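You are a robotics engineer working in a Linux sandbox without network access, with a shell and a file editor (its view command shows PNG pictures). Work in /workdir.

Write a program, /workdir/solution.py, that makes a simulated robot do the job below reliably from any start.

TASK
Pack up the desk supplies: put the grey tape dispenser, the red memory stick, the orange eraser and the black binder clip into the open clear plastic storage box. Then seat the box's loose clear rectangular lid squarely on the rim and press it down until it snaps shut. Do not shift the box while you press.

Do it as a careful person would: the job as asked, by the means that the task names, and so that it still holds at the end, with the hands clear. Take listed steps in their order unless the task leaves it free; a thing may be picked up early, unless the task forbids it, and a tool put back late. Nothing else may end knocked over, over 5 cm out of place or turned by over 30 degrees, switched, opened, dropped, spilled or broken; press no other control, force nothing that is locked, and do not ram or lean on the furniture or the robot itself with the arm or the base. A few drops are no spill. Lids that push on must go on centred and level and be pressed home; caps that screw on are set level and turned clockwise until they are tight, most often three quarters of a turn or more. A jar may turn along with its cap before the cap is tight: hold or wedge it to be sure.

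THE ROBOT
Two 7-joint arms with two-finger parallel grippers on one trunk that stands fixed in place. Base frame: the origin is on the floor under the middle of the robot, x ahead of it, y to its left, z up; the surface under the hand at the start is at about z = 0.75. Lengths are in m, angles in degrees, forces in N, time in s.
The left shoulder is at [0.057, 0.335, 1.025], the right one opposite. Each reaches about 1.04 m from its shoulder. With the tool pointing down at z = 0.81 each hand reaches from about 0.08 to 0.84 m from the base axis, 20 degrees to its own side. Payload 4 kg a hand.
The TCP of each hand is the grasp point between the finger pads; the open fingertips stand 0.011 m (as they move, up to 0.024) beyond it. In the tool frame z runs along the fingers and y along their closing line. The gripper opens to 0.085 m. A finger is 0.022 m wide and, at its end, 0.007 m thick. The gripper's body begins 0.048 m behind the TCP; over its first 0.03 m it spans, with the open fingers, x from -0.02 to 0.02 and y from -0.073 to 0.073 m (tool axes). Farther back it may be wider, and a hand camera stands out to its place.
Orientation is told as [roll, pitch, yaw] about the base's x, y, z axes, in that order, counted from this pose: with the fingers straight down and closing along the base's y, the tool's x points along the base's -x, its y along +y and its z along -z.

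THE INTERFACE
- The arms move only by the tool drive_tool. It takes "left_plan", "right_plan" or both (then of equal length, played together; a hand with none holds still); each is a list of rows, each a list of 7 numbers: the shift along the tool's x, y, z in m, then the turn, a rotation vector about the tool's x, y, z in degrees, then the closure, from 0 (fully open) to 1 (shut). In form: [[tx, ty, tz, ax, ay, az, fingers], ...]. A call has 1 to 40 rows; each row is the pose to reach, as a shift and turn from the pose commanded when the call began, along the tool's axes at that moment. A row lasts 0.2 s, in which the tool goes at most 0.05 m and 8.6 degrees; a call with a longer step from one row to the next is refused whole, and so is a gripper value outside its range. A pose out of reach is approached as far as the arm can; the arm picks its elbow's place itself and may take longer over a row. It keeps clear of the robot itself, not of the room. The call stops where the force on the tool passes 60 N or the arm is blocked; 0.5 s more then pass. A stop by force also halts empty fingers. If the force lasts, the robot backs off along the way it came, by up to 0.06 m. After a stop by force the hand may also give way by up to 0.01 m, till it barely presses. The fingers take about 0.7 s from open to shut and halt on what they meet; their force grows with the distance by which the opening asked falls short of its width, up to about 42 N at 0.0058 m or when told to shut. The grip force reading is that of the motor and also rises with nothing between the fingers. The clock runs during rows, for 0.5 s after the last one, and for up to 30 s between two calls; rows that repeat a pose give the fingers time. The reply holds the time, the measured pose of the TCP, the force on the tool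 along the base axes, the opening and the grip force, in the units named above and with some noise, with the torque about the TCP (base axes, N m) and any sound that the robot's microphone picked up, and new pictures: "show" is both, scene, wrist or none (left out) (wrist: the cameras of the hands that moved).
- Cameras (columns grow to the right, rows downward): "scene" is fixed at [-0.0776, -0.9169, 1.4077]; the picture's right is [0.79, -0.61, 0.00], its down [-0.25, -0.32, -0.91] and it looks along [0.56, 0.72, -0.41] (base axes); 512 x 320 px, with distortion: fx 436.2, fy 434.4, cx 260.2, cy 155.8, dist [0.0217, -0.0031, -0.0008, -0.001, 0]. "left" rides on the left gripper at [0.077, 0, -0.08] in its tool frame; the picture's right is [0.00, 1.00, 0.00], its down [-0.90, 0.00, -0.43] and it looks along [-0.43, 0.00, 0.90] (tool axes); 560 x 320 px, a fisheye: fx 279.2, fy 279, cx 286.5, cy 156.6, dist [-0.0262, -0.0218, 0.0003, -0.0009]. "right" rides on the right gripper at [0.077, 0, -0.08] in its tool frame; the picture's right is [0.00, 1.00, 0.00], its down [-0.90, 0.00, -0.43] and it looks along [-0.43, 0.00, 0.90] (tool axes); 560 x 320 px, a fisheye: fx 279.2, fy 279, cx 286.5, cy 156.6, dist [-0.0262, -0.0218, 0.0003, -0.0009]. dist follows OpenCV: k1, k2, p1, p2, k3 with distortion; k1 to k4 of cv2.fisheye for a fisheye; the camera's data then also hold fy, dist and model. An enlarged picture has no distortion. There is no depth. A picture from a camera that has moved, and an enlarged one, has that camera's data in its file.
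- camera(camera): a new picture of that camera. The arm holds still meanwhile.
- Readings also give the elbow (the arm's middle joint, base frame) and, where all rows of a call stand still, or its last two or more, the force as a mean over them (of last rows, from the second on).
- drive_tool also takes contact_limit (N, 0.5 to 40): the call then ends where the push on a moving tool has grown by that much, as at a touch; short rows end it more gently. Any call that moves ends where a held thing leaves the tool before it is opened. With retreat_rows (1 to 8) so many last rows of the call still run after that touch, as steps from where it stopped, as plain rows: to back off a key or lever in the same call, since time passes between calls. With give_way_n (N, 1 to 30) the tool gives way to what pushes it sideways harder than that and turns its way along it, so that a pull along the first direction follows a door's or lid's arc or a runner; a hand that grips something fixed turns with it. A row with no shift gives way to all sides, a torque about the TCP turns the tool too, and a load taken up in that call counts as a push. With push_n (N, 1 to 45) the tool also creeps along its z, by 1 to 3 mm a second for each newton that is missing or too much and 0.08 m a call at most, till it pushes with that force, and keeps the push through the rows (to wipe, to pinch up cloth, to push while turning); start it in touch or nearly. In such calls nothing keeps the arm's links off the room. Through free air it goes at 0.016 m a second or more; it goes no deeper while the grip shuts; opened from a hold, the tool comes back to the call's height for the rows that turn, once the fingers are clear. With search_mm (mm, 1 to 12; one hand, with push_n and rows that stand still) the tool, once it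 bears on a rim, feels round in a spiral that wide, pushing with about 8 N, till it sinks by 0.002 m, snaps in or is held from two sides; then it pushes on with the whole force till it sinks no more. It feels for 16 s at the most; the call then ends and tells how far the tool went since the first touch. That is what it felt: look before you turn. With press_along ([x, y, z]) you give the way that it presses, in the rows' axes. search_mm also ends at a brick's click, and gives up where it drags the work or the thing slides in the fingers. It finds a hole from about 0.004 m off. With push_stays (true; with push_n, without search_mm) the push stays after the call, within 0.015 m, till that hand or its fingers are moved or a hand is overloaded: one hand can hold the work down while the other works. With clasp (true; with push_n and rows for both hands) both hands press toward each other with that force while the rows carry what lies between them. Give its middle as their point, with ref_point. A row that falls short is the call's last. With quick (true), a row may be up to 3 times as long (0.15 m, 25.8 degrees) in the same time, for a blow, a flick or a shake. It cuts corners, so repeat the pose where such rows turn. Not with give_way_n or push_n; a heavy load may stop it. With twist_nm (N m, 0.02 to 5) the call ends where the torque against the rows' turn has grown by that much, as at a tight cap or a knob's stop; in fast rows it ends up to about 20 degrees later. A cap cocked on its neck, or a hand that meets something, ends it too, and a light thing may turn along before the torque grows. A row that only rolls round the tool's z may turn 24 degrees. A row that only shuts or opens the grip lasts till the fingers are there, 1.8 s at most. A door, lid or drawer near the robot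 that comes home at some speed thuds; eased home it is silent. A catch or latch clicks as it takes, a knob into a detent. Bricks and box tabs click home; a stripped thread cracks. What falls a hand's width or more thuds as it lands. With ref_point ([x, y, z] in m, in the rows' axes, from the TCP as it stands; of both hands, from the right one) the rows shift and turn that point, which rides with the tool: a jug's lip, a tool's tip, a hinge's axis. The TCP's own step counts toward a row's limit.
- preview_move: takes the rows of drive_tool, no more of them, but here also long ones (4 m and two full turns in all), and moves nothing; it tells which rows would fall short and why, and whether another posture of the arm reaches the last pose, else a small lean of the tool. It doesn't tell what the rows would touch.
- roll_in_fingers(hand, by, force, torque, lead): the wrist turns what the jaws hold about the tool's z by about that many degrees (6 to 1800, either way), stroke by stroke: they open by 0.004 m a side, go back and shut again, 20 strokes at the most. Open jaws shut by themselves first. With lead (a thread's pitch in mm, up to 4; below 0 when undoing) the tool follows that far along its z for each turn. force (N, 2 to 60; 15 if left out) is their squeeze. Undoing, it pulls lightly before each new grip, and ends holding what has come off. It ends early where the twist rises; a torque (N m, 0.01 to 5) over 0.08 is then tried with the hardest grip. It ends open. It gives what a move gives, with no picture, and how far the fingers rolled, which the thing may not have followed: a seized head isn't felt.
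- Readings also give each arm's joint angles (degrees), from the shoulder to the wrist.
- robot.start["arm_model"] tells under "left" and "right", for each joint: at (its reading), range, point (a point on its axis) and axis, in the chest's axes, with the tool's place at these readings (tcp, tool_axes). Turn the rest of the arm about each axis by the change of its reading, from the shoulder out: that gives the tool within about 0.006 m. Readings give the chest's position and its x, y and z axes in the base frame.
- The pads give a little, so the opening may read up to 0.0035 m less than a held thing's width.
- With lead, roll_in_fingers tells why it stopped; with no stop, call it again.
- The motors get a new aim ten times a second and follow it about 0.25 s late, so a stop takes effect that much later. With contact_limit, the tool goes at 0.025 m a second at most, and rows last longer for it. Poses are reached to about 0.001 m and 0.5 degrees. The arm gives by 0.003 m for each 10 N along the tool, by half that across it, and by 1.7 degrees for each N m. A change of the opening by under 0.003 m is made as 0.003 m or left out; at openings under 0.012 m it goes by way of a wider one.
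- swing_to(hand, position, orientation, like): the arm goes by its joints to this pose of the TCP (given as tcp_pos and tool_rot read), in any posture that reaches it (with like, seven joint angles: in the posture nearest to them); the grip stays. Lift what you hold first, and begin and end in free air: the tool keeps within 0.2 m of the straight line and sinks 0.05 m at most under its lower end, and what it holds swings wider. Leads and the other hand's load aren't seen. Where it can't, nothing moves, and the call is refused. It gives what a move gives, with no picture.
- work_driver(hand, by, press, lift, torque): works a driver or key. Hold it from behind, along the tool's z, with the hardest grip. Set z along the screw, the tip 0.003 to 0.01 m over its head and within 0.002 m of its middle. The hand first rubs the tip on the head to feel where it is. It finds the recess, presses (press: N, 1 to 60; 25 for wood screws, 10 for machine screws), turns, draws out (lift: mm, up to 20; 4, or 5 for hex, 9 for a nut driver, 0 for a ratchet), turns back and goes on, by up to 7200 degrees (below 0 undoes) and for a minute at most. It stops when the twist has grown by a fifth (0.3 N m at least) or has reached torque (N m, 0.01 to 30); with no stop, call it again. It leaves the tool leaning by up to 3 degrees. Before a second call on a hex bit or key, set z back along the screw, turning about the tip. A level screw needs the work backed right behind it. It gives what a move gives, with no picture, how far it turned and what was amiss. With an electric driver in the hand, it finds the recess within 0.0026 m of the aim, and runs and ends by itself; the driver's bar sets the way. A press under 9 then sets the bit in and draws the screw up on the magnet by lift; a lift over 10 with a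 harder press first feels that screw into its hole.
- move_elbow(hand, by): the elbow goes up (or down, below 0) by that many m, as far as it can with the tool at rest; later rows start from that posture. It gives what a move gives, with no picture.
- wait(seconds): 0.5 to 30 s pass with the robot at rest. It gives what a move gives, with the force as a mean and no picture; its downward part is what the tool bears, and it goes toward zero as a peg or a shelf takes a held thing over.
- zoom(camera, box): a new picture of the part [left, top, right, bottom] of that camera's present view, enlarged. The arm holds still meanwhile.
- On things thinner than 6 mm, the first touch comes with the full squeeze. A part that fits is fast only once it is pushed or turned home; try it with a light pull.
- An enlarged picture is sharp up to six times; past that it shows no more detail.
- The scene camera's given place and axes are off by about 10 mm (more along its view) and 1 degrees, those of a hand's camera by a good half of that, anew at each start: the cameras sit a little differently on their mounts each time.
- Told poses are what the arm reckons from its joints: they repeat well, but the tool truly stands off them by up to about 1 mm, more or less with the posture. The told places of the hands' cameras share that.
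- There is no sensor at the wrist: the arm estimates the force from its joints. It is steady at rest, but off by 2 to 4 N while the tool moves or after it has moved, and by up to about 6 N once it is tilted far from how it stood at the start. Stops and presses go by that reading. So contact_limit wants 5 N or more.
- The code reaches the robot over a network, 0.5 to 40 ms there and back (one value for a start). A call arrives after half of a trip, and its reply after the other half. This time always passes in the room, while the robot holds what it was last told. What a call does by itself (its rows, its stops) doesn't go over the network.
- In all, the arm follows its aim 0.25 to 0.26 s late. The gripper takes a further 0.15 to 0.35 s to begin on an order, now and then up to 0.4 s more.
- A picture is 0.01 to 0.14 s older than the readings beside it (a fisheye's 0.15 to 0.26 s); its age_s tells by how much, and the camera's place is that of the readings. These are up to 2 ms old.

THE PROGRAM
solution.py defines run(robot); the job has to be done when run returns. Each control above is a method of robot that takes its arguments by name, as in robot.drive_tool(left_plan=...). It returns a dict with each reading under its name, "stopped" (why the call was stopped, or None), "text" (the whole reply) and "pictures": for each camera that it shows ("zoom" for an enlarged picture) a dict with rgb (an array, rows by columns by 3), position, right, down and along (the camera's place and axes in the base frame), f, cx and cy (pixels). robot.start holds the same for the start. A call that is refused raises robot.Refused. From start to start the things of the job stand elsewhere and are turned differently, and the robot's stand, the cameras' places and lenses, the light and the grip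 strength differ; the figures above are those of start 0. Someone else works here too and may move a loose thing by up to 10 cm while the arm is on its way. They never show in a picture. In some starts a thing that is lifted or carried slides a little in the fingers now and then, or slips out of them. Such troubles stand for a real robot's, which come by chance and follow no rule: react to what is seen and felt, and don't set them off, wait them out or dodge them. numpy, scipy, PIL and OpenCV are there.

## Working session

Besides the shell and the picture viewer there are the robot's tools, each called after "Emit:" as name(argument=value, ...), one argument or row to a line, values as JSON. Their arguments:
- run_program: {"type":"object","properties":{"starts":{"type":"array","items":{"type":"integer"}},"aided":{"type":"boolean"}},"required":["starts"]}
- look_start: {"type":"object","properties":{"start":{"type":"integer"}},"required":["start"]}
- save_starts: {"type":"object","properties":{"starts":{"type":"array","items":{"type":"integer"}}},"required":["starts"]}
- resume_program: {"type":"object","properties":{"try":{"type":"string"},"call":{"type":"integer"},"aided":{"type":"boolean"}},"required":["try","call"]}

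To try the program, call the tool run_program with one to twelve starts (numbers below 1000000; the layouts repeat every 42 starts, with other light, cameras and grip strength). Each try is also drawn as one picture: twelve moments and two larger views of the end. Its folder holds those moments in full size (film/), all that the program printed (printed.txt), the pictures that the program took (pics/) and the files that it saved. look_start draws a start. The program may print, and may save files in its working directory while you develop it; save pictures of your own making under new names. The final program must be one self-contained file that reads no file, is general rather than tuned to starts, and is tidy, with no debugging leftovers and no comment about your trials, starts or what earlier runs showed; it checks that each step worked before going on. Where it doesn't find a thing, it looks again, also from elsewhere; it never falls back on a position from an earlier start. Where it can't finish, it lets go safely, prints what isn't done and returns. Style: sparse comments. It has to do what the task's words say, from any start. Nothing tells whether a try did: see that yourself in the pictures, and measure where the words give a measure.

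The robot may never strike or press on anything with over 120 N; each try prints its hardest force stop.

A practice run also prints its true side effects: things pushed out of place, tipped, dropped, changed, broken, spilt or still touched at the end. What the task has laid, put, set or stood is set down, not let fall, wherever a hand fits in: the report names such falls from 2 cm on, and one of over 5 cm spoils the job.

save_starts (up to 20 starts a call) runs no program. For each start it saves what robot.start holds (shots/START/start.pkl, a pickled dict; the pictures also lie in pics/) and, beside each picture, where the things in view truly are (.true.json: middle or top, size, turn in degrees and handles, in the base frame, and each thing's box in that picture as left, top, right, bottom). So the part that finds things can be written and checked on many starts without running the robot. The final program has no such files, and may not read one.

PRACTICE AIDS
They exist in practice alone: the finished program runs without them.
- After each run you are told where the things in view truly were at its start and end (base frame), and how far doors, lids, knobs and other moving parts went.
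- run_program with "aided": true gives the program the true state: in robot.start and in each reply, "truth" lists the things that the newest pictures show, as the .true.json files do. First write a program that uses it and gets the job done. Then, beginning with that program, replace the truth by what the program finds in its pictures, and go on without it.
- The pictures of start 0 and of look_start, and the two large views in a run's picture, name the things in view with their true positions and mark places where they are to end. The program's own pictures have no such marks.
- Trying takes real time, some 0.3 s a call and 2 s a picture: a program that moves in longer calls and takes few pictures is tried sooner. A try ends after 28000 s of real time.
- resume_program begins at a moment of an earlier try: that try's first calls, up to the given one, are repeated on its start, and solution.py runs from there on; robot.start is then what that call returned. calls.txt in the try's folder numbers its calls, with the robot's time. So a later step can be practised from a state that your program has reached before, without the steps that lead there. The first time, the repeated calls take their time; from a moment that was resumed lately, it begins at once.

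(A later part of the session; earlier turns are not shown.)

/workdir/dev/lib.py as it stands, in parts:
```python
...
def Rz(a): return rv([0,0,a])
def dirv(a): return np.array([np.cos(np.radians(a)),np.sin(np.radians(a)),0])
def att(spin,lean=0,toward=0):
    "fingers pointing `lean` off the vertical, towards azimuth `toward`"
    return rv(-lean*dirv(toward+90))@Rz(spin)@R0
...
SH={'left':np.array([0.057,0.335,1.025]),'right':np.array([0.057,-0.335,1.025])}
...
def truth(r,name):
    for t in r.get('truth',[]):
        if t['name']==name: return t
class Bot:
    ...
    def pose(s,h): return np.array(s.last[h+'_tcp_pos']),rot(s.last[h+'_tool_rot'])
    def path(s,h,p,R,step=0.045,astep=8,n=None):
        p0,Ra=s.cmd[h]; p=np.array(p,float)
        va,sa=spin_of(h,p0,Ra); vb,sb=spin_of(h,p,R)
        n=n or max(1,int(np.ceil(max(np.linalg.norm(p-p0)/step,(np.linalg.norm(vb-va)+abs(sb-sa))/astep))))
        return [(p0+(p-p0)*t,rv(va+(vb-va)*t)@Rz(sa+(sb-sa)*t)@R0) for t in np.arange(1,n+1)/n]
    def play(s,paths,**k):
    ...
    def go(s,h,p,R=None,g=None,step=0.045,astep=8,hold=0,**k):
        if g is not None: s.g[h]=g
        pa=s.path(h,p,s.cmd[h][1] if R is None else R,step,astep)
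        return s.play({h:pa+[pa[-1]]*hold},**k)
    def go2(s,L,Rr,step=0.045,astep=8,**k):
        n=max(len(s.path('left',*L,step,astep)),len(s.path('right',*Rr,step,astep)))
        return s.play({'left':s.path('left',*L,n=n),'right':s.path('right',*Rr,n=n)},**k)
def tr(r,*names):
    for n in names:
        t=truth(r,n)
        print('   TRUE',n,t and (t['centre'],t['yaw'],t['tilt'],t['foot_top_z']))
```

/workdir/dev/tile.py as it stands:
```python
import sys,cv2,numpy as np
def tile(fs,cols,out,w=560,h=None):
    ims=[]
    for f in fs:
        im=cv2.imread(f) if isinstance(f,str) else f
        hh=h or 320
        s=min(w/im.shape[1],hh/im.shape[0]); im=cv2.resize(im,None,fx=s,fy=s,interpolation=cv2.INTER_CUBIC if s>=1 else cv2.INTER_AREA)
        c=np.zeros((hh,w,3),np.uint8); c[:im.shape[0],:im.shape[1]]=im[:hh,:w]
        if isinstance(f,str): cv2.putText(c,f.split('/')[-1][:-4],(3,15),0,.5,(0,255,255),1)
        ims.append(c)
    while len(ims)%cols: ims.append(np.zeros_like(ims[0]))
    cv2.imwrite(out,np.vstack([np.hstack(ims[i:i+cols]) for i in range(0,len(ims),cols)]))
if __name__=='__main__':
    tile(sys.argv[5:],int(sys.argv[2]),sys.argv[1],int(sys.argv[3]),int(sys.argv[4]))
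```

```bash
cd /workdir; cat > dev/exp.py <<'E'
def carry(b,c,d,turn=0,step=0.015,astep=2,F=25,**k):
    n=max(2,int(np.ceil(1.5*max(np.linalg.norm(d)/step,abs(turn)/astep))))
    P={}
    T=(1-np.cos(np.pi*np.arange(1,n+1)/n))/2
    for h in SH:
        b.cmd[h]=p,R=b.pose(h)
        P[h]=[(c+np.array(d)*t+Rz(turn*t)@(p-c),Rz(turn*t)@R) for t in T]
    if F: k.update(clasp=True,push_n=F)
    return b.play(P,**k)
def lid(r):
    t=truth(r,'box lid'); return np.array(t['centre']),t['yaw']
def probe(b,h,xy,top=0.875,lean=25,tow=0,f=6):
    t=np.radians(lean); R=att(180+tow,lean,tow)
    off=-dirv(tow)*(0.024*np.sin(t)-0.011*np.cos(t))+Z*(0.024*np.cos(t)+0.011*np.sin(t))
    b.go(h,np.array([*xy,top])+off,R)
    r=b.go(h,np.array([*xy,0.848])+off,R,step=0.002,contact_limit=f)
    z=r[h+'_tcp_pos'][2]-off[2]; print('PROBE',np.round(xy,3),round(z,4),r[h+'_ft_force'])
    return z
def rep(r):
    t=truth(r,'box lid'); m=(np.array(r['left_tcp_pos'])+r['right_tcp_pos'])/2
    print('REL',r['t'],t['centre'],t['yaw'],t['foot_top_z'],np.round(t['centre']-m,4),round(np.linalg.norm(np.array(r['left_tcp_pos'])-r['right_tcp_pos']),4)); return t['centre'][2]>0.85
E
cat dev/lib.py dev/exp.py > solution.py; cat >> solution.py <<'E'
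def run(robot):
    b=Bot(robot); b.g={'left':1,'right':1}
    c,y=lid(robot.start)
    r=carry(b,c,[0,0,0.001],0,show='wrist'); rep(r)
    for i in range(4):
        r=carry(b,c,[0,0.08*(-1)**(i+1),0],0,show='wrist')
        if not rep(r): return
    for i in range(4):
        r=carry(b,c,[0,0.08*(-1)**(i+1),0],0,F=0,show='wrist')
        if not rep(r): return
    B=np.array([0.768,-0.091,0.873]); c,y=lid(r)
    r=carry(b,c,B-c,-14,show='wrist'); rep(r)
E
```

```text
(no output)
```

Emit:
resume_program(
  try="runs/010_start0",
  call=19,
  aided=true,
)

```text
start 0: the program ran to its end; ended at 70 s after 10 calls; force stops 0; side effects: storage box/cap is still touched; picture: runs/015_start0/film.png
truly, at the start (base frame, m): tape dispenser middle [0.507, -0.267, 0.786], turned 55.0 degrees; storage box middle [0.768, -0.091, 0.801], turned -104.0 degrees; memory stick middle [0.518, 0.179, 0.755], turned 144.0 degrees; eraser middle [0.588, -0.011, 0.756], turned 78.0 degrees; binder clip middle [0.578, 0.447, 0.758], turned -168.0 degrees
truly, at the end (base frame, m): tape dispenser middle [0.507, -0.267, 0.786], turned 55.0 degrees; storage box middle [0.768, -0.091, 0.801], turned -104.0 degrees; memory stick middle [0.518, 0.179, 0.755], turned 144.0 degrees; eraser middle [0.588, -0.011, 0.756], turned 78.0 degrees; binder clip middle [0.578, 0.447, 0.758], turned -168.0 degrees; box lid middle [0.767, -0.089, 0.87], turned -104.0 degrees; torn wrapper middle [0.966, -0.015, 0.757], its own corners [[0.928, -0.04, 0.751], [0.995, -0.04, 0.767], [1.004, 0.01, 0.753], [0.935, 0.013, 0.77]], 89% lying open; stapler arm middle [1.041, 0.058, 0.795], turned to -22.0 degrees (shut -22.0, open 0.0); stapler middle [1.042, 0.06,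 0.763], turned -104.0 degrees; tissue pack middle [1.072, -0.052, 0.783]; file rack middle [0.943, -0.414, 0.891], turned -86.0 degrees; clip box lid middle [1.161, 0.107, 0.789], turned to -0.0 degrees (shut 0.0, open 150.0); paper clip box middle [1.162, 0.108, 0.769], turned -62.0 degrees; sheet of paper middle [1.145, -0.155, 0.75], its own corners [[1.035, -0.089, 0.75], [1.045, -0.236, 0.75], [1.255, -0.222, 0.75], [1.245, -0.074, 0.75]], 100% lying open; metal spacer middle [1.174, 0.252, 0.896], turned -90.0 degrees
truly, parts that move: stapler arm turns from -22 (shut) to 0 (open) degrees: -22 at the start, -22 to -22 on the way, -22 at the end; clip box lid turns from 0 (shut) to 150 (open) degrees: -0 at the start, -0 to -0 on the way, -0 at the end
-0.2 -0.8] [0.0, 24.3, -1.1] 0.0 [-5, 30, -6, 106, 15, 14, -12]
r [0.6426 0.0968 0.892 ] [  2.4  29.8 178.8] -> [-0.1 -0.3  2. ] [0.1, -25.8, -1.7] 0.0 [58, 53, 27, 63, 2, 48, -48]
REL 49.6 [0.647, 0.217, 0.873] -90.0 [0.865, 0.88] [ 0.0057 -0.0041 -0.0232] 0.2491
l [0.6402 0.2656 0.8983] [ -1.5  30.1 179.8] -> [-1.8 -3.1  1.5] [-0.2, 19.6, -0.4] 0.0 [12, 30, 4, 105, 15, 16, -23]
r [0.6425 0.0165 0.894 ] [  2.7  29.8 178.7] -> [-0.4  3.9 -1.3] [0.2, -21.8, -0.9] 0.0 [54, 46, 26, 78, 3, 37, -43]
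REL 51.8 [0.645, 0.142, 0.87] -89.0 [0.864, 0.875] [ 0.0048  0.0005 -0.0262] 0.2422
l [0.6384 0.3425 0.8998] [ -1.5  29.8 179.5] -> [ 1.  -0.6 -2. ] [0.4, 22.5, -1.6] 0.0 [-4, 30, -5, 106, 14, 14, -12]
r [0.6421 0.1004 0.8927] [  2.   29.9 178.8] -> [1.4 0.  2.1] [0.8, -27.3, -1.2] 0.0 [58, 53, 27, 62, 2, 48, -48]
REL 53.9 [0.647, 0.221, 0.87] -89.0 [0.863, 0.876] [ 0.0056 -0.0001 -0.0263] 0.2416
l [0.6394 0.2619 0.8978] [ -1.8  30.  179.6] -> [-1.9 -0.1  1.5] [-0.6, 23.8, -0.9] 0.0 [13, 30, 5, 105, 15, 16, -23]
r [0.6435 0.0204 0.8948] [  2.5  29.9 178.8] -> [-0.1  0.4 -3.8] [0.4, -23.7, -0.7] 0.0 [54, 46, 26, 77, 3, 38, -43]
REL 56.1 [0.645, 0.141, 0.868] -89.0 [0.862, 0.875] [ 0.0046 -0.0003 -0.0272] 0.2412
l [0.6375 0.3418 0.8993] [ -1.8  29.7 179.6] -> [ 2.5  0.1 -1.2] [0.7, 24.0, -0.6] 0.0 [-4, 30, -4, 106, 14, 14, -12]
r [0.6434 0.1008 0.891 ] [  2.4  29.8 178.8] -> [ 0.5 -0.6  3.2] [0.0, -24.8, 0.1] 0.0 [58, 53, 27, 62, 2, 48, -48]
REL 58.2 [0.647, 0.221, 0.869] -89.0 [0.863, 0.876] [ 0.005  -0.     -0.0272] 0.2418
l [0.64   0.2619 0.8981] [ -1.8  30.  179.5] -> [-1.9  0.3  1.4] [-0.6, 24.1, 0.0] 0.0 [14, 30, 5, 105, 14, 16, -23]
r [0.6439 0.0202 0.8942] [  2.5  29.9 178.8] -> [-0.6  0.7 -3.4] [0.7, -25.5, 0.7] 0.0 [54, 46, 26, 77, 4, 38, -44]
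REL 60.4 [0.646, 0.142, 0.868] -89.0 [0.862, 0.875] [ 0.0053  0.0005 -0.0272] 0.2415
l [0.6381 0.3422 0.8995] [ -1.8  29.8 179.5] -> [ 1.9 -0.5 -1.5] [-1.1, 23.2, -0.8] 0.0 [-4, 30, -4, 106, 13, 15, -11]
r [0.6433 0.1009 0.8908] [  2.4  29.8 178.8] -> [ 0.2 -0.6  3.6] [1.2, -25.1, -0.3] 0.0 [58, 53, 26, 62, 3, 48, -48]
REL 62.5 [0.647, 0.221, 0.87] -89.0 [0.863, 0.876] [ 0.0052  0.     -0.0262] 0.2415
l [0.7904 0.0278 0.901 ] [ -1.7  30.  165.5] -> [1.4 0.7 9.2] [7.1, 23.6, 1.0] 0.0 [25, 54, -2, 54, 13, 43, -19]
r [ 0.7354 -0.2073  0.8974] [  2.6  29.9 164.8] -> [ -2.    3.7 -13.9] [-5.8, -25.2, -3.2] 0.0 [32, 46, 24, 78, 1, 35, -34]
REL 69.8 [0.767, -0.089, 0.87] -104.0 [0.853, 0.887] [ 0.0044 -0.0014 -0.0268] 0.2408
```

```bash
cd /workdir; head -8 runs/015_start0/printed.txt; ls runs/015_start0/pics/*.png | tr '\n' ' '; python3 - <<'E'
import sys,glob,cv2; sys.path.insert(0,'dev')
from tile import tile
L=sorted(glob.glob('runs/015_start0/pics/*left.png')); R=sorted(glob.glob('runs/015_start0/pics/*right.png'))
ims=[]
for S in (L,R):
    for f in (S[-10],S[-9],S[-8],S[-1]):
        ims.append(cv2.imread(f)[130:300,190:380].copy())
tile(ims,4,'viz/a.png',400,360)
E
```

```text
l [0.6402 0.347  0.8989] [ -0.7  30.1 179.4] -> [ 0.2 -0.9  0.2] [-0.2, 18.8, -0.2] 0.0 [-7, 30, -7, 106, 15, 15, -12]
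r [0.6386 0.0959 0.8962] [  1.2  30.  179. ] -> [ 2.2 -0.2 -1.8] [0.1, -20.8, -1.5] 0.0 [58, 52, 27, 64, 2, 47, -47]
REL 45.4 [0.646, 0.217, 0.873] -90.0 [0.866, 0.881] [ 0.0054 -0.0039 -0.0237] 0.2504
l [0.6404 0.2661 0.8991] [ -1.2  30.  179.6] -> [-1.9 -0.3  0. ] [0.1, 23.6, -0.1] 0.0 [12, 30, 3, 105, 16, 16, -24]
r [0.6408 0.0157 0.8944] [  2.   29.9 178.8] -> [ 1.8  1.1 -2.4] [0.6, -23.1, -1.1] 0.0 [55, 46, 27, 78, 3, 37, -43]
REL 47.5 [0.646, 0.138, 0.872] -89.0 [0.863, 0.881] [ 0.0055 -0.0033 -0.0236] 0.2491
l [0.6385 0.3458 0.8991] [ -1.5  29.8 179.8] -> [ 1.7 -0.2 -0.8] [0.0, 24.3, -1.1] 0.0 [-5, 30, -6, 106, 15, 14, -12]
r [0.6426 0.0968 0.892 ] [  2.4  29.8 178.8] -> [-0.1 -0.3  2. ] [0.1, -25.8, -1.7] 0.0 [58, 53, 27, 63, 2, 48, -48]
runs/015_start0/pics/028_left.png runs/015_start0/pics/028_right.png runs/015_start0/pics/028_scene.png runs/015_start0/pics/029_left.png runs/015_start0/pics/029_right.png runs/015_start0/pics/030_left.png runs/015_start0/pics/030_right.png runs/015_start0/pics/031_left.png runs/015_start0/pics/031_right.png runs/015_start0/pics/033_left.png runs/015_start0/pics/033_right.png runs/015_start0/pics/034_left.png runs/015_start0/pics/034_right.png runs/015_start0/pics/035_left.png runs/015_start0/pics/035_right.png runs/015_start0/pics/037_left.png runs/015_start0/pics/037_right.png runs/015_start0/pics/038_left.png runs/015_start0/pics/038_right.png runs/015_start0/pics/039_left.png runs/015_start0/pics/039_right.png runs/015_start0/pics/041_left.png runs/015_start0/pics/041_right.png 
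```

View /workdir/viz/a.png

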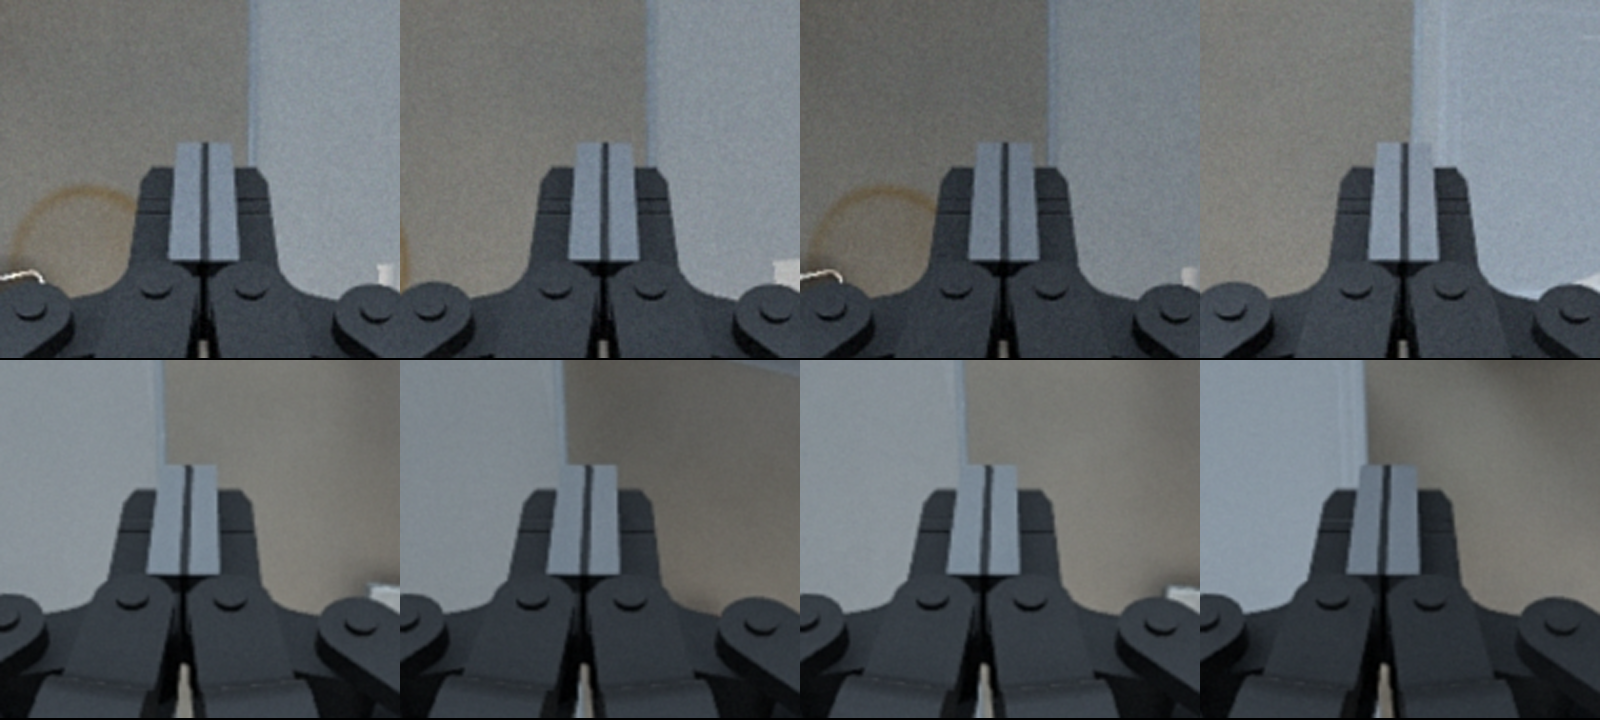

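```bash
cd /workdir; cat >> dev/exp.py <<'E'
def hand_at(c,axis,side,lean,gap,zb,half=0.118):
    t=np.radians(lean); tow=axis-90
    R=att(axis+180,lean,tow)
    p=np.array([c[0],c[1],zb])+side*(half+0.011+gap)*dirv(axis)
    p=p-dirv(tow)*(0.024*np.sin(t)-0.007*np.cos(t)+0.002)+Z*(0.0243*np.cos(t)+0.007*np.sin(t))
    return p,R
def rigid(b,c,d,turn=0,step=0.02,astep=3,**k):
    n=max(2,int(np.ceil(1.5*max(np.linalg.norm(d)/step,abs(turn)/astep))))
    T=(1-np.cos(np.pi*np.arange(1,n+1)/n))/2
    return b.play({h:[(c+np.array(d)*t+Rz(turn*t)@(b.cmd[h][0]-c),Rz(turn*t)@b.cmd[h][1]) for t in T] for h in SH},**k)
def squeeze(b,ax,s,**k):
    return b.go2((b.cmd['left'][0]-s*dirv(ax),b.cmd['left'][1]),(b.cmd['right'][0]+s*dirv(ax),b.cmd['right'][1]),step=0.002,**k)
E
cat dev/lib.py dev/exp.py > solution.py; cat >> solution.py <<'E'
def run(robot):
    b=Bot(robot); b.g={'left':1,'right':1}
    c=np.array([0.643,0.223,0.755]); ax=89
    b.go('left',*hand_at(c,ax,1,30,0.02,0.9))
    b.go('right',[0.55,-0.05,1.05],att(270,30,0))
    b.go('right',*hand_at(c,ax,-1,30,0.02,0.9))
    b.go2(hand_at(c,ax,1,30,0.012,0.765),hand_at(c,ax,-1,30,0.012,0.765))
    b.go2(hand_at(c,ax,1,30,0.012,0.7512),hand_at(c,ax,-1,30,0.012,0.7512),step=0.005)
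    r=b.go2(hand_at(c,ax,1,30,0.002,0.7512),hand_at(c,ax,-1,30,0.002,0.7512),step=0.003,show='both'); rep(r)
    for i in range(3):
        r=squeeze(b,ax,0.002,show='wrist'); rep(r)
    r=rigid(b,c,[0,0,0.12],show='wrist'); rep(r)
    for i in range(4):
        r=rigid(b,c,[0,0.08*(-1)**(i+1),0],0,show='wrist')
        if not rep(r): return
    B=np.array([0.768,-0.091,0.873]); c,y=lid(r)
    r=rigid(b,c,B-c,-104-y,show='both'); rep(r)
E
```

```text
(no output)
```

Emit:
resume_program(
  try="runs/009_start0",
  call=10,
  aided=true,
)

```text
start 0: the program ran to its end; ended at 56 s after 15 calls; force stops 0; side effects: storage box/cap is still touched; picture: runs/016_start0/film.png
truly, at the start (base frame, m): tape dispenser middle [0.507, -0.267, 0.786], turned 55.0 degrees; storage box middle [0.768, -0.091, 0.801], turned -104.0 degrees; memory stick middle [0.518, 0.179, 0.755], turned 144.0 degrees; eraser middle [0.588, -0.011, 0.756], turned 78.0 degrees; binder clip middle [0.578, 0.447, 0.758], turned -168.0 degrees
truly, at the end (base frame, m): tape dispenser middle [0.507, -0.267, 0.786], turned 55.0 degrees; storage box middle [0.768, -0.091, 0.801], turned -104.0 degrees; memory stick middle [0.518, 0.179, 0.755], turned 144.0 degrees; eraser middle [0.588, -0.011, 0.756], turned 78.0 degrees; binder clip middle [0.578, 0.447, 0.758], turned -168.0 degrees; box lid middle [0.767, -0.09, 0.872], turned -104.0 degrees; torn wrapper middle [0.966, -0.015, 0.757], its own corners [[0.928, -0.04, 0.751], [0.995, -0.04, 0.767], [1.004, 0.01, 0.753], [0.935, 0.013, 0.77]], 89% lying open; stapler arm middle [1.041, 0.058, 0.795], turned to -22.0 degrees (shut -22.0, open 0.0); stapler middle [1.042, 0.06, 0.763], turned -104.0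 degrees; tissue pack middle [1.072, -0.052, 0.783]; file rack middle [0.943, -0.414, 0.891], turned -86.0 degrees; clip box lid middle [1.161, 0.107, 0.789], turned to -0.0 degrees (shut 0.0, open 150.0); paper clip box middle [1.162, 0.108, 0.769], turned -62.0 degrees; sheet of paper middle [1.145, -0.155, 0.75], its own corners [[1.035, -0.089, 0.75], [1.045, -0.236, 0.75], [1.255, -0.222, 0.75], [1.245, -0.074, 0.75]], 100% lying open
truly, parts that move: stapler arm turns from -22 (shut) to 0 (open) degrees: -22 at the start, -22 to -22 on the way, -22 at the end; clip box lid turns from 0 (shut) to 150 (open) degrees: -0 at the start, -0 to -0 on the way, -0 at the end
-0.0213] 0.258
l [0.6373 0.3501 0.7757] [ 30.   0. -91.] -> [0.7 1.3 0.1] [-0.2, 2.5, -1.0] 0.0 [-8, 44, -6, 111, -17, -5, -67]
r [0.6328 0.0962 0.7757] [ 30.   0. -91.] -> [ 0.3 -2.2  0.8] [-1.1, -3.8, 0.2] 0.0 [55, 59, 18, 72, 14, 30, 31]
REL 40.2 [0.643, 0.222, 0.755] -91.0 [0.75, 0.76] [ 0.0074 -0.0007 -0.0212] 0.2574
l [0.6372 0.3481 0.7757] [ 30.   0. -91.] -> [0.8 3.5 0.1] [0.4, 3.9, -1.4] 0.0 [-7, 44, -6, 111, -17, -5, -67]
r [0.6329 0.0982 0.7757] [ 30.   0. -91.] -> [ 0.4 -3.8  0.8] [-1.2, -5.5, 1.2] 0.0 [55, 59, 18, 72, 14, 31, 30]
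REL 41.2 [0.644, 0.222, 0.755] -91.0 [0.75, 0.76] [ 0.0083 -0.001  -0.0212] 0.2572
l [0.6372 0.3481 0.8957] [ 30.   0. -91.] -> [0.7 2.6 0.1] [0.1, 4.5, -1.1] 0.0 [-1, 29, 3, 107, -14, 14, -73]
r [0.6329 0.0982 0.8957] [ 30.   0. -91.] -> [ 1.5 -4.7 -1. ] [0.2, -4.7, -0.4] 0.0 [53, 49, 16, 68, 14, 44, 36]
REL 43.5 [0.644, 0.221, 0.874] -91.0 [0.868, 0.881] [ 0.0079 -0.0011 -0.0213] 0.2572
l [0.6372 0.2681 0.8957] [ 30.   0. -91.] -> [0.8 3.  0.9] [-0.3, 3.5, -1.1] 0.0 [17, 30, 13, 106, -14, 15, -84]
r [0.6329 0.0182 0.8957] [ 30.   0. -91.] -> [ 0.9 -4.5 -0.8] [-0.1, -5.7, -0.1] 0.0 [48, 43, 16, 82, 16, 35, 38]
REL 45.3 [0.644, 0.141, 0.875] -91.0 [0.868, 0.881] [ 0.0081 -0.0014 -0.0208] 0.2574
l [0.6372 0.3481 0.8957] [ 30.   0. -91.] -> [1.1 3.  0.4] [0.5, 3.2, 0.4] 0.0 [-1, 29, 4, 107, -15, 14, -72]
r [0.6329 0.0982 0.8957] [ 30.   0. -91.] -> [ 1.4 -4.5 -0.5] [-0.8, -5.6, 0.1] 0.0 [53, 49, 16, 68, 13, 44, 36]
REL 47.0 [0.644, 0.221, 0.875] -91.0 [0.868, 0.881] [ 0.0077 -0.0014 -0.0207] 0.2574
l [0.6372 0.2681 0.8957] [ 30.   0. -91.] -> [0.2 3.2 0.6] [0.4, 5.1, -0.8] 0.0 [17, 30, 14, 107, -15, 15, -83]
r [0.6329 0.0182 0.8957] [ 30.   0. -91.] -> [ 0.2 -4.2 -0.4] [0.1, -4.3, -0.7] 0.0 [49, 43, 16, 82, 15, 34, 39]
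REL 48.7 [0.643, 0.142, 0.874] -91.0 [0.868, 0.881] [ 0.0078 -0.0007 -0.0218] 0.2573
l [0.6372 0.3481 0.8957] [ 30.   0. -91.] -> [0.8 2.7 0.7] [0.3, 4.4, -0.4] 0.0 [0, 29, 4, 107, -16, 14, -71]
r [0.6329 0.0982 0.8957] [ 30.   0. -91.] -> [ 0.6 -4.7 -0.3] [-0.1, -5.7, -0.4] 0.0 [53, 49, 15, 68, 14, 44, 35]
REL 50.5 [0.644, 0.221, 0.875] -91.0 [0.868, 0.881] [ 0.0082 -0.0012 -0.0209] 0.2573
l [0.79   0.0344 0.8937] [  30.    0. -104.] -> [0.3 4.  0.1] [1.2, 4.7, -1.9] 0.0 [30, 54, 16, 57, -11, 41, -94]
r [ 0.7295 -0.2082  0.8937] [  30.    0. -104.] -> [-0.4 -3.7 -0.6] [-1.4, -4.7, -0.7] 0.0 [24, 42, 13, 82, 12, 31, 51]
REL 56.2 [0.767, -0.09, 0.872] -104.0 [0.865, 0.879] [ 0.0073 -0.0032 -0.0215] 0.2577
```

```bash
cd /workdir; cat $(ls -d runs/* | tail -1)/printed.txt | cut -c1-220
```

```text
l [0.6377 0.3721 0.9245] [ 30.   0. -91.] -> [ 0.4 -0.1  0.3] [-0.7, -0.3, 0.1] 0.0 [-6, 27, 1, 104, -13, 20, -71]
r [ 0.55 -0.05  1.05] [ 30.   0. -90.] -> [-0.2  0.3 -0.3] [-0.9, 0.0, 0.9] 0.0 [50, 20, 14, 90, 17, 48, 43]
r [0.6325 0.0742 0.9245] [ 30.   0. -91.] -> [-0.1 -0.8  0.7] [-0.7, -1.4, 0.0] 0.0 [52, 45, 15, 70, 14, 44, 38]
l [0.6375 0.3641 0.7895] [ 30.   0. -91.] -> [ 0.2 -0.6  0.8] [1.3, 0.4, -1.1] 0.0 [-10, 42, -7, 111, -16, -2, -67]
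r [0.6326 0.0822 0.7895] [ 30.   0. -91.] -> [-0.6 -0.5  0.3] [-0.2, -1.1, -0.1] 0.0 [53, 56, 17, 75, 16, 30, 30]
l [0.6375 0.3641 0.7757] [ 30.   0. -91.] -> [ 0.5 -0.7  0.2] [0.7, -0.4, -1.0] 0.0 [-10, 44, -7, 111, -15, -4, -67]
r [0.6326 0.0822 0.7757] [ 30.   0. -91.] -> [-0.1 -0.5  0.1] [0.6, -0.3, 0.6] 0.0 [54, 58, 17, 75, 16, 28, 30]
l [0.6373 0.3541 0.7757] [ 30.   0. -91.] -> [ 0.4 -0.4  0.3] [0.4, -1.0, -0.6] 0.0 [-8, 44, -6, 111, -16, -5, -67]
r [0.6328 0.0922 0.7757] [ 30.  -0. -91.] -> [-0.8 -0.3  0.6] [-0.5, -1.2, 0.8] 0.0 [55, 59, 18, 73, 14, 30, 31]
REL 38.4 [0.643, 0.223, 0.755] -91.0 [0.75, 0.76] [ 0.0081  0.0002 -0.0212] 0.2619
l [0.6373 0.3521 0.7757] [ 30.   0. -91.] -> [ 0.6 -0.   0.2] [0.0, -0.1, -0.3] 0.0 [-8, 44, -6, 111, -16, -5, -67]
r [0.6328 0.0942 0.7757] [ 30.   0. -91.] -> [-0.2  0.   1. ] [-0.8, -1.2, 0.0] 0.0 [55, 59, 18, 73, 14, 30, 31]
REL 39.3 [0.643, 0.222, 0.755] -91.0 [0.75, 0.76] [ 0.0077 -0.0012 -0.0213] 0.258
l [0.6373 0.3501 0.7757] [ 30.   0. -91.] -> [0.7 1.3 0.1] [-0.2, 2.5, -1.0] 0.0 [-8, 44, -6, 111, -17, -5, -67]
r [0.6328 0.0962 0.7757] [ 30.   0. -91.] -> [ 0.3 -2.2  0.8] [-1.1, -3.8, 0.2] 0.0 [55, 59, 18, 72, 14, 30, 31]
REL 40.2 [0.643, 0.222, 0.755] -91.0 [0.75, 0.76] [ 0.0074 -0.0007 -0.0212] 0.2574
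l [0.6372 0.3481 0.7757] [ 30.   0. -91.] -> [0.8 3.5 0.1] [0.4, 3.9, -1.4] 0.0 [-7, 44, -6, 111, -17, -5, -67]
r [0.6329 0.0982 0.7757] [ 30.   0. -91.] -> [ 0.4 -3.8  0.8] [-1.2, -5.5, 1.2] 0.0 [55, 59, 18, 72, 14, 31, 30]
REL 41.2 [0.644, 0.222, 0.755] -91.0 [0.75, 0.76] [ 0.0083 -0.001  -0.0212] 0.2572
l [0.6372 0.3481 0.8957] [ 30.   0. -91.] -> [0.7 2.6 0.1] [0.1, 4.5, -1.1] 0.0 [-1, 29, 3, 107, -14, 14, -73]
r [0.6329 0.0982 0.8957] [ 30.   0. -91.] -> [ 1.5 -4.7 -1. ] [0.2, -4.7, -0.4] 0.0 [53, 49, 16, 68, 14, 44, 36]
REL 43.5 [0.644, 0.221, 0.874] -91.0 [0.868, 0.881] [ 0.0079 -0.0011 -0.0213] 0.2572
l [0.6372 0.2681 0.8957] [ 30.   0. -91.] -> [0.8 3.  0.9] [-0.3, 3.5, -1.1] 0.0 [17, 30, 13, 106, -14, 15, -84]
r [0.6329 0.0182 0.8957] [ 30.   0. -91.] -> [ 0.9 -4.5 -0.8] [-0.1, -5.7, -0.1] 0.0 [48, 43, 16, 82, 16, 35, 38]
REL 45.3 [0.644, 0.141, 0.875] -91.0 [0.868, 0.881] [ 0.0081 -0.0014 -0.0208] 0.2574
l [0.6372 0.3481 0.8957] [ 30.   0. -91.] -> [1.1 3.  0.4] [0.5, 3.2, 0.4] 0.0 [-1, 29, 4, 107, -15, 14, -72]
r [0.6329 0.0982 0.8957] [ 30.   0. -91.] -> [ 1.4 -4.5 -0.5] [-0.8, -5.6, 0.1] 0.0 [53, 49, 16, 68, 13, 44, 36]
REL 47.0 [0.644, 0.221, 0.875] -91.0 [0.868, 0.881] [ 0.0077 -0.0014 -0.0207] 0.2574
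l [0.6372 0.2681 0.8957] [ 30.   0. -91.] -> [0.2 3.2 0.6] [0.4, 5.1, -0.8] 0.0 [17, 30, 14, 107, -15, 15, -83]
r [0.6329 0.0182 0.8957] [ 30.   0. -91.] -> [ 0.2 -4.2 -0.4] [0.1, -4.3, -0.7] 0.0 [49, 43, 16, 82, 15, 34, 39]
REL 48.7 [0.643, 0.142, 0.874] -91.0 [0.868, 0.881] [ 0.0078 -0.0007 -0.0218] 0.2573
l [0.6372 0.3481 0.8957] [ 30.   0. -91.] -> [0.8 2.7 0.7] [0.3, 4.4, -0.4] 0.0 [0, 29, 4, 107, -16, 14, -71]
r [0.6329 0.0982 0.8957] [ 30.   0. -91.] -> [ 0.6 -4.7 -0.3] [-0.1, -5.7, -0.4] 0.0 [53, 49, 15, 68, 14, 44, 35]
REL 50.5 [0.644, 0.221, 0.875] -91.0 [0.868, 0.881] [ 0.0082 -0.0012 -0.0209] 0.2573
l [0.79   0.0344 0.8937] [  30.    0. -104.] -> [0.3 4.  0.1] [1.2, 4.7, -1.9] 0.0 [30, 54, 16, 57, -11, 41, -94]
r [ 0.7295 -0.2082  0.8937] [  30.    0. -104.] -> [-0.4 -3.7 -0.6] [-1.4, -4.7, -0.7] 0.0 [24, 42, 13, 82, 12, 31, 51]
REL 56.2 [0.767, -0.09, 0.872] -104.0 [0.865, 0.879] [ 0.0073 -0.0032 -0.0215] 0.2577
```

```bash
cd /workdir; tail -3 runs/016_start0/calls.txt; cat dev/lib.py dev/exp.py > solution.py; cat >> solution.py <<'E'
def run(robot):
    b=Bot(robot); b.g={'left':1,'right':1}
    B=np.array([0.768,-0.091,0.873]); u=dirv(76)
    for i in range(5):
        c,y=lid(b.last)
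        r=rigid(b,c,[B[0]-c[0],B[1]-c[1],-0.005],step=0.002,show='wrist'); rep(r); tr(r,'storage box')
    r=squeeze(b,76,-0.014,show='wrist'); rep(r)
    r=rigid(b,c,[0,0,0.06],show='wrist'); rep(r)
    b.go('left',[0.6,0.25,1.0])
    b.go('right',b.cmd['right'][0]+[0,0,0.01],att(180,25,0))
    for s in (-0.09,0.09,0):
        probe(b,'right',(B+s*u)[:2]); b.go('right',b.cmd['right'][0]+0.03*Z)
    probe(b,'right',B[:2])
    for f in (10,15,20,25,30,40):
        r=b.play({'right':[b.cmd['right']]*8},push_n=f,press_along=[*map(float,b.cmd['right'][1].T@-Z)],show='wrist'); print(f,r['right_tcp_pos']); tr(r,'box lid','storage box')
    b.go('right',b.cmd['right'][0]+0.05*Z)
    probe(b,'right',B[:2]); r=b.go('right',b.cmd['right'][0]+0.08*Z,show='both');tr(r,'box lid','storage box')
E
```

```text
23 48.7 s drive_tool
24 50.5 s drive_tool
25 56.2 s drive_tool
```

Emit:
resume_program(
  try="runs/016_start0",
  call=25,
  aided=true,
)

```text
start 0: the program ran to its end; ended at 112 s after 30 calls; force stops 0; side effects: none; picture: runs/017_start0/film.png
truly, at the start (base frame, m): tape dispenser middle [0.507, -0.267, 0.786], turned 55.0 degrees; storage box middle [0.768, -0.091, 0.801], turned -104.0 degrees; memory stick middle [0.518, 0.179, 0.755], turned 144.0 degrees; eraser middle [0.588, -0.011, 0.756], turned 78.0 degrees; binder clip middle [0.578, 0.447, 0.758], turned -168.0 degrees
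truly, at the end (base frame, m): tape dispenser middle [0.507, -0.267, 0.786], turned 55.0 degrees; storage box middle [0.768, -0.091, 0.801], turned -104.0 degrees; memory stick middle [0.518, 0.179, 0.755], turned 144.0 degrees; eraser middle [0.588, -0.011, 0.756], turned 78.0 degrees; binder clip middle [0.578, 0.447, 0.758], turned -168.0 degrees; box lid middle [0.768, -0.091, 0.851], turned -104.0 degrees; torn wrapper middle [0.966, -0.015, 0.757], its own corners [[0.928, -0.04, 0.751], [0.995, -0.04, 0.767], [1.004, 0.01, 0.753], [0.935, 0.013, 0.77]], 89% lying open; stapler arm middle [1.041, 0.058, 0.795], turned to -22.0 degrees (shut -22.0, open 0.0); tissue pack middle [1.072, -0.052, 0.783]; stapler middle [1.042, 0.06, 0.763], turned -104.0 degrees; file rack middle [0.943, -0.414, 0.891], turned -86.0 degrees; sheet of paper middle [1.145, -0.155, 0.75], its own corners [[1.035, -0.089, 0.75], [1.045, -0.236, 0.75], [1.255, -0.222, 0.75], [1.245, -0.074, 0.75]], 100% lying open
truly, parts that move: stapler arm turns from -22 (shut) to 0 (open) degrees: -22 at the start, -22 to -22 on the way, -22 at the end; clip box lid turns from 0 (shut) to 150 (open) degrees: -0 at the start, -0 to -0 on the way, -0 at the end
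10.1] 0.0 [32, 53, 23, 61, -13, 44, -15]
10 [0.7683, -0.0908, 0.8813]
   TRUE box lid ([0.769, -0.091, 0.851], -104.0, 0, [0.846, 0.856])
   TRUE storage box ([0.769, -0.091, 0.801], -104.0, 0, [0.75, 0.852])
r [ 0.7683 -0.0908  0.8813] [ -0.2  25.4 179.9] -> [ 0.1  0.  -0.1] [-3.6, -2.3, 15.5] 0.0 [32, 53, 23, 61, -13, 44, -15]
15 [0.7684, -0.0908, 0.8812]
   TRUE box lid ([0.769, -0.091, 0.851], -104.0, 0, [0.846, 0.856])
   TRUE storage box ([0.769, -0.091, 0.801], -104.0, 0, [0.75, 0.852])
r [ 0.7684 -0.0908  0.8812] [ -0.3  25.6 179.9] -> [ 0.6 -0.1 -0.2] [-5.9, -3.2, 20.7] 0.0 [32, 53, 23, 61, -13, 44, -15]
20 [0.769, -0.0909, 0.881]
   TRUE box lid ([0.77, -0.091, 0.851], -104.0, 0, [0.846, 0.856])
   TRUE storage box ([0.77, -0.09, 0.801], -104.0, 0, [0.75, 0.852])
r [ 0.769  -0.0909  0.881 ] [ -0.4  25.7 179.8] -> [0.7 0.4 0.1] [-6.5, -3.9, 25.4] 0.0 [32, 53, 23, 62, -13, 43, -15]
25 [0.7697, -0.0905, 0.8811]
   TRUE box lid ([0.771, -0.09, 0.851], -104.0, 0, [0.846, 0.856])
   TRUE storage box ([0.771, -0.09, 0.801], -104.0, 0, [0.75, 0.852])
r [ 0.7697 -0.0905  0.8811] [ -0.5  26.1 179.8] -> [ 1.1  0.6 -0.1] [-7.0, -3.6, 29.3] 0.0 [32, 53, 23, 62, -13, 43, -15]
30 [0.7708, -0.0899, 0.881]
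   TRUE box lid ([0.771, -0.09, 0.851], -104.0, 0, [0.846, 0.856])
   TRUE storage box ([0.772, -0.09, 0.801], -104.0, 0, [0.75, 0.852])
r [ 0.7708 -0.0899  0.881 ] [ -0.6  26.4 179.8] -> [ 0.8  0.3 -0.4] [-10.0, -4.8, 40.5] 0.0 [32, 53, 23, 62, -13, 42, -15]
40 [0.7716, -0.0896, 0.8806]
   TRUE box lid ([0.773, -0.09, 0.851], -104.0, 0, [0.846, 0.856])
   TRUE storage box ([0.773, -0.089, 0.801], -104.0, 0, [0.75, 0.852])
r [ 0.7716 -0.0896  0.9306] [ -0.8  26.9 179.7] -> [ -3.5   0.  -37.5] [0.5, -1.4, 0.8] 0.0 [32, 53, 23, 59, -12, 47, -15]
r [ 0.7678 -0.091   0.9014] [   0.   25. -180.] -> [ -1.    0.8 -20.3] [-0.8, -2.2, 17.1] 0.0 [32, 54, 22, 60, -12, 46, -15]
r [ 0.7678 -0.091   0.8744] [   0.   25. -180.] -> [-1.8  0.5  7.1] [0.5, -0.5, 2.5] 0.0 [32, 54, 22, 59, -12, 47, -15]
    stopped in row 4 (right hand): the force on the tool changed by as much as was asked; the commanded pose now lies on the row's line, as far along as the tool got
PROBE [ 0.768 -0.091] 0.8551 [0.5, -0.5, 2.5]
r [ 0.766  -0.0905  0.9615] [ 1.000e-01  2.390e+01 -1.799e+02] -> [-0.1 -0.8 -1.4] [0.8, 0.3, -0.9] 0.0 [31, 51, 23, 49, -11, 60, -15]
   TRUE box lid ([0.768, -0.091, 0.851], -104.0, 0, [0.846, 0.856])
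   TRUE storage box ([0.768, -0.091, 0.801], -104.0, 0, [0.75, 0.852])
```

```bash
cd /workdir; cat $(ls -d runs/* | tail -1)/printed.txt | cut -c1-200 | grep -v "force on the tool changed" | head -52
```

```text
l [0.7904 0.0369 0.8885] [  29.9    0.3 -103.6] -> [ 0.3 -0.   0.7] [1.0, 4.0, -0.5] 0.0 [31, 54, 16, 57, -12, 40, -94]
r [ 0.7287 -0.2133  0.8886] [ 2.970e+01 -1.000e-01 -1.041e+02] -> [-0.2 -0.1  0. ] [-2.1, -5.1, -0.4] 0.0 [24, 42, 13, 83, 12, 30, 51]
REL 57.6 [0.768, -0.091, 0.865] -105.0 [0.858, 0.871] [ 0.0084 -0.0028 -0.0239] 0.2579
   TRUE storage box ([0.768, -0.091, 0.801], -104.0, 0, [0.75, 0.852])
l [0.7904 0.0369 0.8835] [  29.9    0.3 -103.6] -> [ 1.  -0.3  0.5] [1.5, 4.4, -0.9] 0.0 [30, 55, 16, 57, -12, 39, -94]
r [ 0.7287 -0.2133  0.8836] [ 2.970e+01 -1.000e-01 -1.041e+02] -> [ 0.4  0.  -0.1] [-1.7, -5.2, -0.1] 0.0 [24, 43, 13, 83, 12, 30, 51]
REL 58.9 [0.769, -0.091, 0.86] -105.0 [0.853, 0.866] [ 0.0088 -0.0026 -0.0238] 0.2575
   TRUE storage box ([0.768, -0.091, 0.801], -104.0, 0, [0.75, 0.852])
l [0.7894 0.0369 0.8785] [  29.9    0.3 -103.6] -> [ 0.9 -0.3  1.2] [0.9, 4.6, 0.8] 0.0 [31, 55, 16, 58, -12, 39, -94]
r [ 0.7277 -0.2133  0.8786] [ 2.970e+01 -1.000e-01 -1.041e+02] -> [ 0.7 -0.1 -0.4] [-2.3, -6.3, 0.8] 0.0 [24, 43, 13, 83, 12, 29, 50]
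REL 60.2 [0.768, -0.091, 0.855] -105.0 [0.847, 0.862] [ 0.0087 -0.0026 -0.024 ] 0.2576
   TRUE storage box ([0.768, -0.091, 0.801], -104.0, 0, [0.75, 0.852])
l [0.7894 0.0369 0.8735] [  29.9    0.3 -103.6] -> [ 0.5 -0.1  1.3] [1.7, 4.7, 0.5] 0.0 [31, 55, 16, 59, -12, 38, -94]
r [ 0.7277 -0.2133  0.8736] [ 2.970e+01 -1.000e-01 -1.041e+02] -> [0.8 0.  2.2] [-2.6, -7.0, 4.1] 0.0 [24, 44, 14, 83, 12, 28, 49]
REL 61.6 [0.768, -0.091, 0.851] -104.0 [0.846, 0.857] [ 0.0088 -0.0028 -0.0243] 0.2575
   TRUE storage box ([0.768, -0.091, 0.801], -104.0, 0, [0.75, 0.852])
l [0.7894 0.0369 0.8685] [  29.9    0.3 -103.6] -> [ 0.9 -0.5  3.7] [1.2, 5.3, 3.4] 0.0 [31, 55, 16, 59, -12, 37, -93]
r [ 0.7277 -0.2133  0.8686] [ 2.970e+01 -1.000e-01 -1.041e+02] -> [ 1.1 -0.4  2. ] [-0.3, -5.6, 3.1] 0.0 [24, 44, 14, 84, 12, 28, 49]
REL 62.9 [0.768, -0.092, 0.851] -104.0 [0.846, 0.856] [ 0.0085 -0.0033 -0.0204] 0.2576
   TRUE storage box ([0.768, -0.091, 0.801], -104.0, 0, [0.75, 0.852])
l [0.7928 0.0505 0.8685] [  29.9    0.3 -103.6] -> [-0.8 -4.5  0.9] [0.2, -0.5, -0.6] 0.0 [29, 55, 15, 60, -12, 36, -92]
r [ 0.7243 -0.2269  0.8686] [ 2.970e+01 -1.000e-01 -1.041e+02] -> [ 0.7  4.1 -0.2] [0.4, -0.8, 1.5] 0.0 [23, 44, 13, 85, 12, 26, 50]
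    heard: snap
REL 65.8 [0.768, -0.092, 0.851] -104.0 [0.846, 0.856] [ 0.0095 -0.0036 -0.0179] 0.277
l [0.7928 0.0505 0.9285] [  29.9    0.3 -103.6] -> [-1.2 -4.1  1.3] [0.4, 1.0, -0.8] 0.0 [29, 52, 16, 55, -12, 44, -92]
r [ 0.7243 -0.2269  0.9286] [ 2.970e+01 -1.000e-01 -1.041e+02] -> [-0.   4.   0.4] [0.4, -0.7, -0.8] 0.0 [22, 39, 11, 82, 12, 34, 52]
REL 67.3 [0.768, -0.092, 0.851] -104.0 [0.846, 0.856] [ 0.0101 -0.0038 -0.0784] 0.2776
l [0.6  0.25 1.  ] [  29.9    0.3 -103.6] -> [ 0.7 -1.6 -0.2] [0.5, 0.4, -0.5] 0.0 [14, 17, 10, 104, -15, 30, -70]
r [ 0.7243 -0.2269  0.9386] [  0.  25. 180.] -> [ 0.2  4.  -0.4] [0.4, -1.1, 0.4] 0.0 [24, 39, 23, 78, -16, 40, 1]
r [ 0.7461 -0.1783  0.9014] [  0.  25. 180.] -> [0.1 4.  0.1] [-0.1, -0.7, 0.2] 0.0 [27, 46, 23, 73, -16, 40, -4]
r [ 0.7461 -0.1783  0.8744] [  0.  25. 180.] -> [-0.1  3.8  7.3] [0.6, -1.5, 1.8] 0.0 [27, 47, 22, 74, -17, 37, -4]
PROBE [ 0.746 -0.178] 0.8553 [0.6, -1.5, 1.8]
r [ 0.746  -0.1745  0.9117] [-1.00e-01  2.52e+01  1.80e+02] -> [ 0.1  0.3 -1.7] [-0.3, -0.3, 0.6] 0.0 [27, 45, 23, 72, -16, 41, -4]
r [ 0.7896 -0.0037  0.9014] [  0.  25. 180.] -> [ 1.4 -0.3 -0.2] [1.1, -0.4, -0.2] 0.0 [36, 62, 26, 37, -14, 60, -23]
r [ 0.7896 -0.0037  0.8744] [  0.  25. 180.] -> [1.1 0.4 7. ] [0.3, 0.2, 1.4] 0.0 [36, 63, 26, 39, -14, 58, -23]
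PROBE [ 0.79  -0.004] 0.855 [0.3, 0.2, 1.4]
r [ 0.7907 -0.0033  0.9114] [ -0.2  25.2 180. ] -> [-0.9 -1.4 -1.2] [0.3, 0.4, -1.4] 0.0 [35, 62, 26, 36, -14, 62, -23]
r [ 0.7678 -0.091   0.9014] [   0.   25. -180.] -> [-1.1  0.2  0.6] [0.6, -0.8, 1.0] 0.0 [33, 52, 24, 59, -13, 48, -14]
r [ 0.7678 -0.091   0.8744] [   0.   25. -180.] -> [-0.5 -0.5  7.1] [0.7, -0.5, 2.0] 0.0 [33, 54, 24, 60, -13, 46, -15]
PROBE [ 0.768 -0.091] 0.8551 [0.7, -0.5, 2.0]
r [ 0.7673 -0.0915  0.9115] [   0.4   24.9 -179.8] -> [-0.4 -0.3  0.1] [-0.6, -2.6, -0.8] 0.0 [33, 52, 24, 58, -13, 49, -15]
r [ 0.7678 -0.091   0.9014] [   0.   25. -180.] -> [-0.4  0.  -0.5] [-0.5, -1.6, 0.3] 0.0 [32, 52, 24, 60, -13, 47, -15]
r [ 0.7678 -0.091   0.8744] [   0.   25. -180.] -> [0.2 0.2 7.2] [-0.7, -1.0, 2.8] 0.0 [32, 53, 23, 61, -13, 45, -15]
PROBE [ 0.768 -0.091] 0.8552 [-0.7, -1.0, 2.8]
r [ 0.768  -0.0908  0.8816] [  0.   25.2 180. ] -> [ 0.3  0.  -0.3] [-1.3, -1.6, 10.1] 0.0 [32, 53, 23, 61, -13, 44, -15]
10 [0.7683, -0.0908, 0.8813]
   TRUE box lid ([0.769, -0.091, 0.851], -104.0, 0, [0.846, 0.856])
   TRUE storage box ([0.769, -0.091, 0.801], -104.0, 0, [0.75, 0.852])
r [ 0.7683 -0.0908  0.8813] [ -0.2  25.4 179.9] -> [ 0.1  0.  -0.1] [-3.6, -2.3, 15.5] 0.0 [32, 53, 23, 61, -13, 44, -15]
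15 [0.7684, -0.0908, 0.8812]
   TRUE box lid ([0.769, -0.091, 0.851], -104.0, 0, [0.846, 0.856])
   TRUE storage box ([0.769, -0.091, 0.801], -104.0, 0, [0.75, 0.852])
```

```bash
cd /workdir; cat dev/lib.py dev/exp.py | sed 's/^                print(h\[0\].*/                pass/' > solution.py; cat >> solution.py <<'E'
def run(robot):
    b=Bot(robot); b.g={'left':1,'right':1}
    B=np.array([0.768,-0.091,0.864]); u=dirv(76); v=dirv(-14)
    for du,dv,dy in ((0,2,0),(0,3,0),(0,4,0),(0,-3,0),(0,6,0),(2,0,0),(3,0,0),(4,0,0),(-3,0,0),(6,0,0),(0,0,2),(0,0,3)):
        for k in range(2):
            c,y=lid(b.last); T=B+(du*u+dv*v)/1000
            r=rigid(b,c,T-c,(-104.3+dy-y) if abs(-104.3+dy-y)>0.8 else 0,step=0.005,show='wrist' if k else 'none')
            if not k: b.last['truth']=robot.camera(camera='right')['truth']
        c0,y0=lid(r)
        r=rigid(b,c,[0,0,-0.011],step=0.003,show='wrist'); c,y=lid(r)
        t=truth(r,'box lid'); bx=truth(r,'storage box')
        print((du,dv,dy),'before',np.round([(c0-B)@u*1000,(c0-B)@v*1000],1),y0,'after',np.round([(c-B)@u*1000,(c-B)@v*1000],1),y,t['foot_top_z'],r['left_ft_force'],r['right_ft_force'],bx['centre'],bx['yaw'])
        r=rigid(b,c,[0,0,0.011],step=0.003); b.last['truth']=robot.camera(camera='right')['truth']
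E
```

```text
(no output)
```

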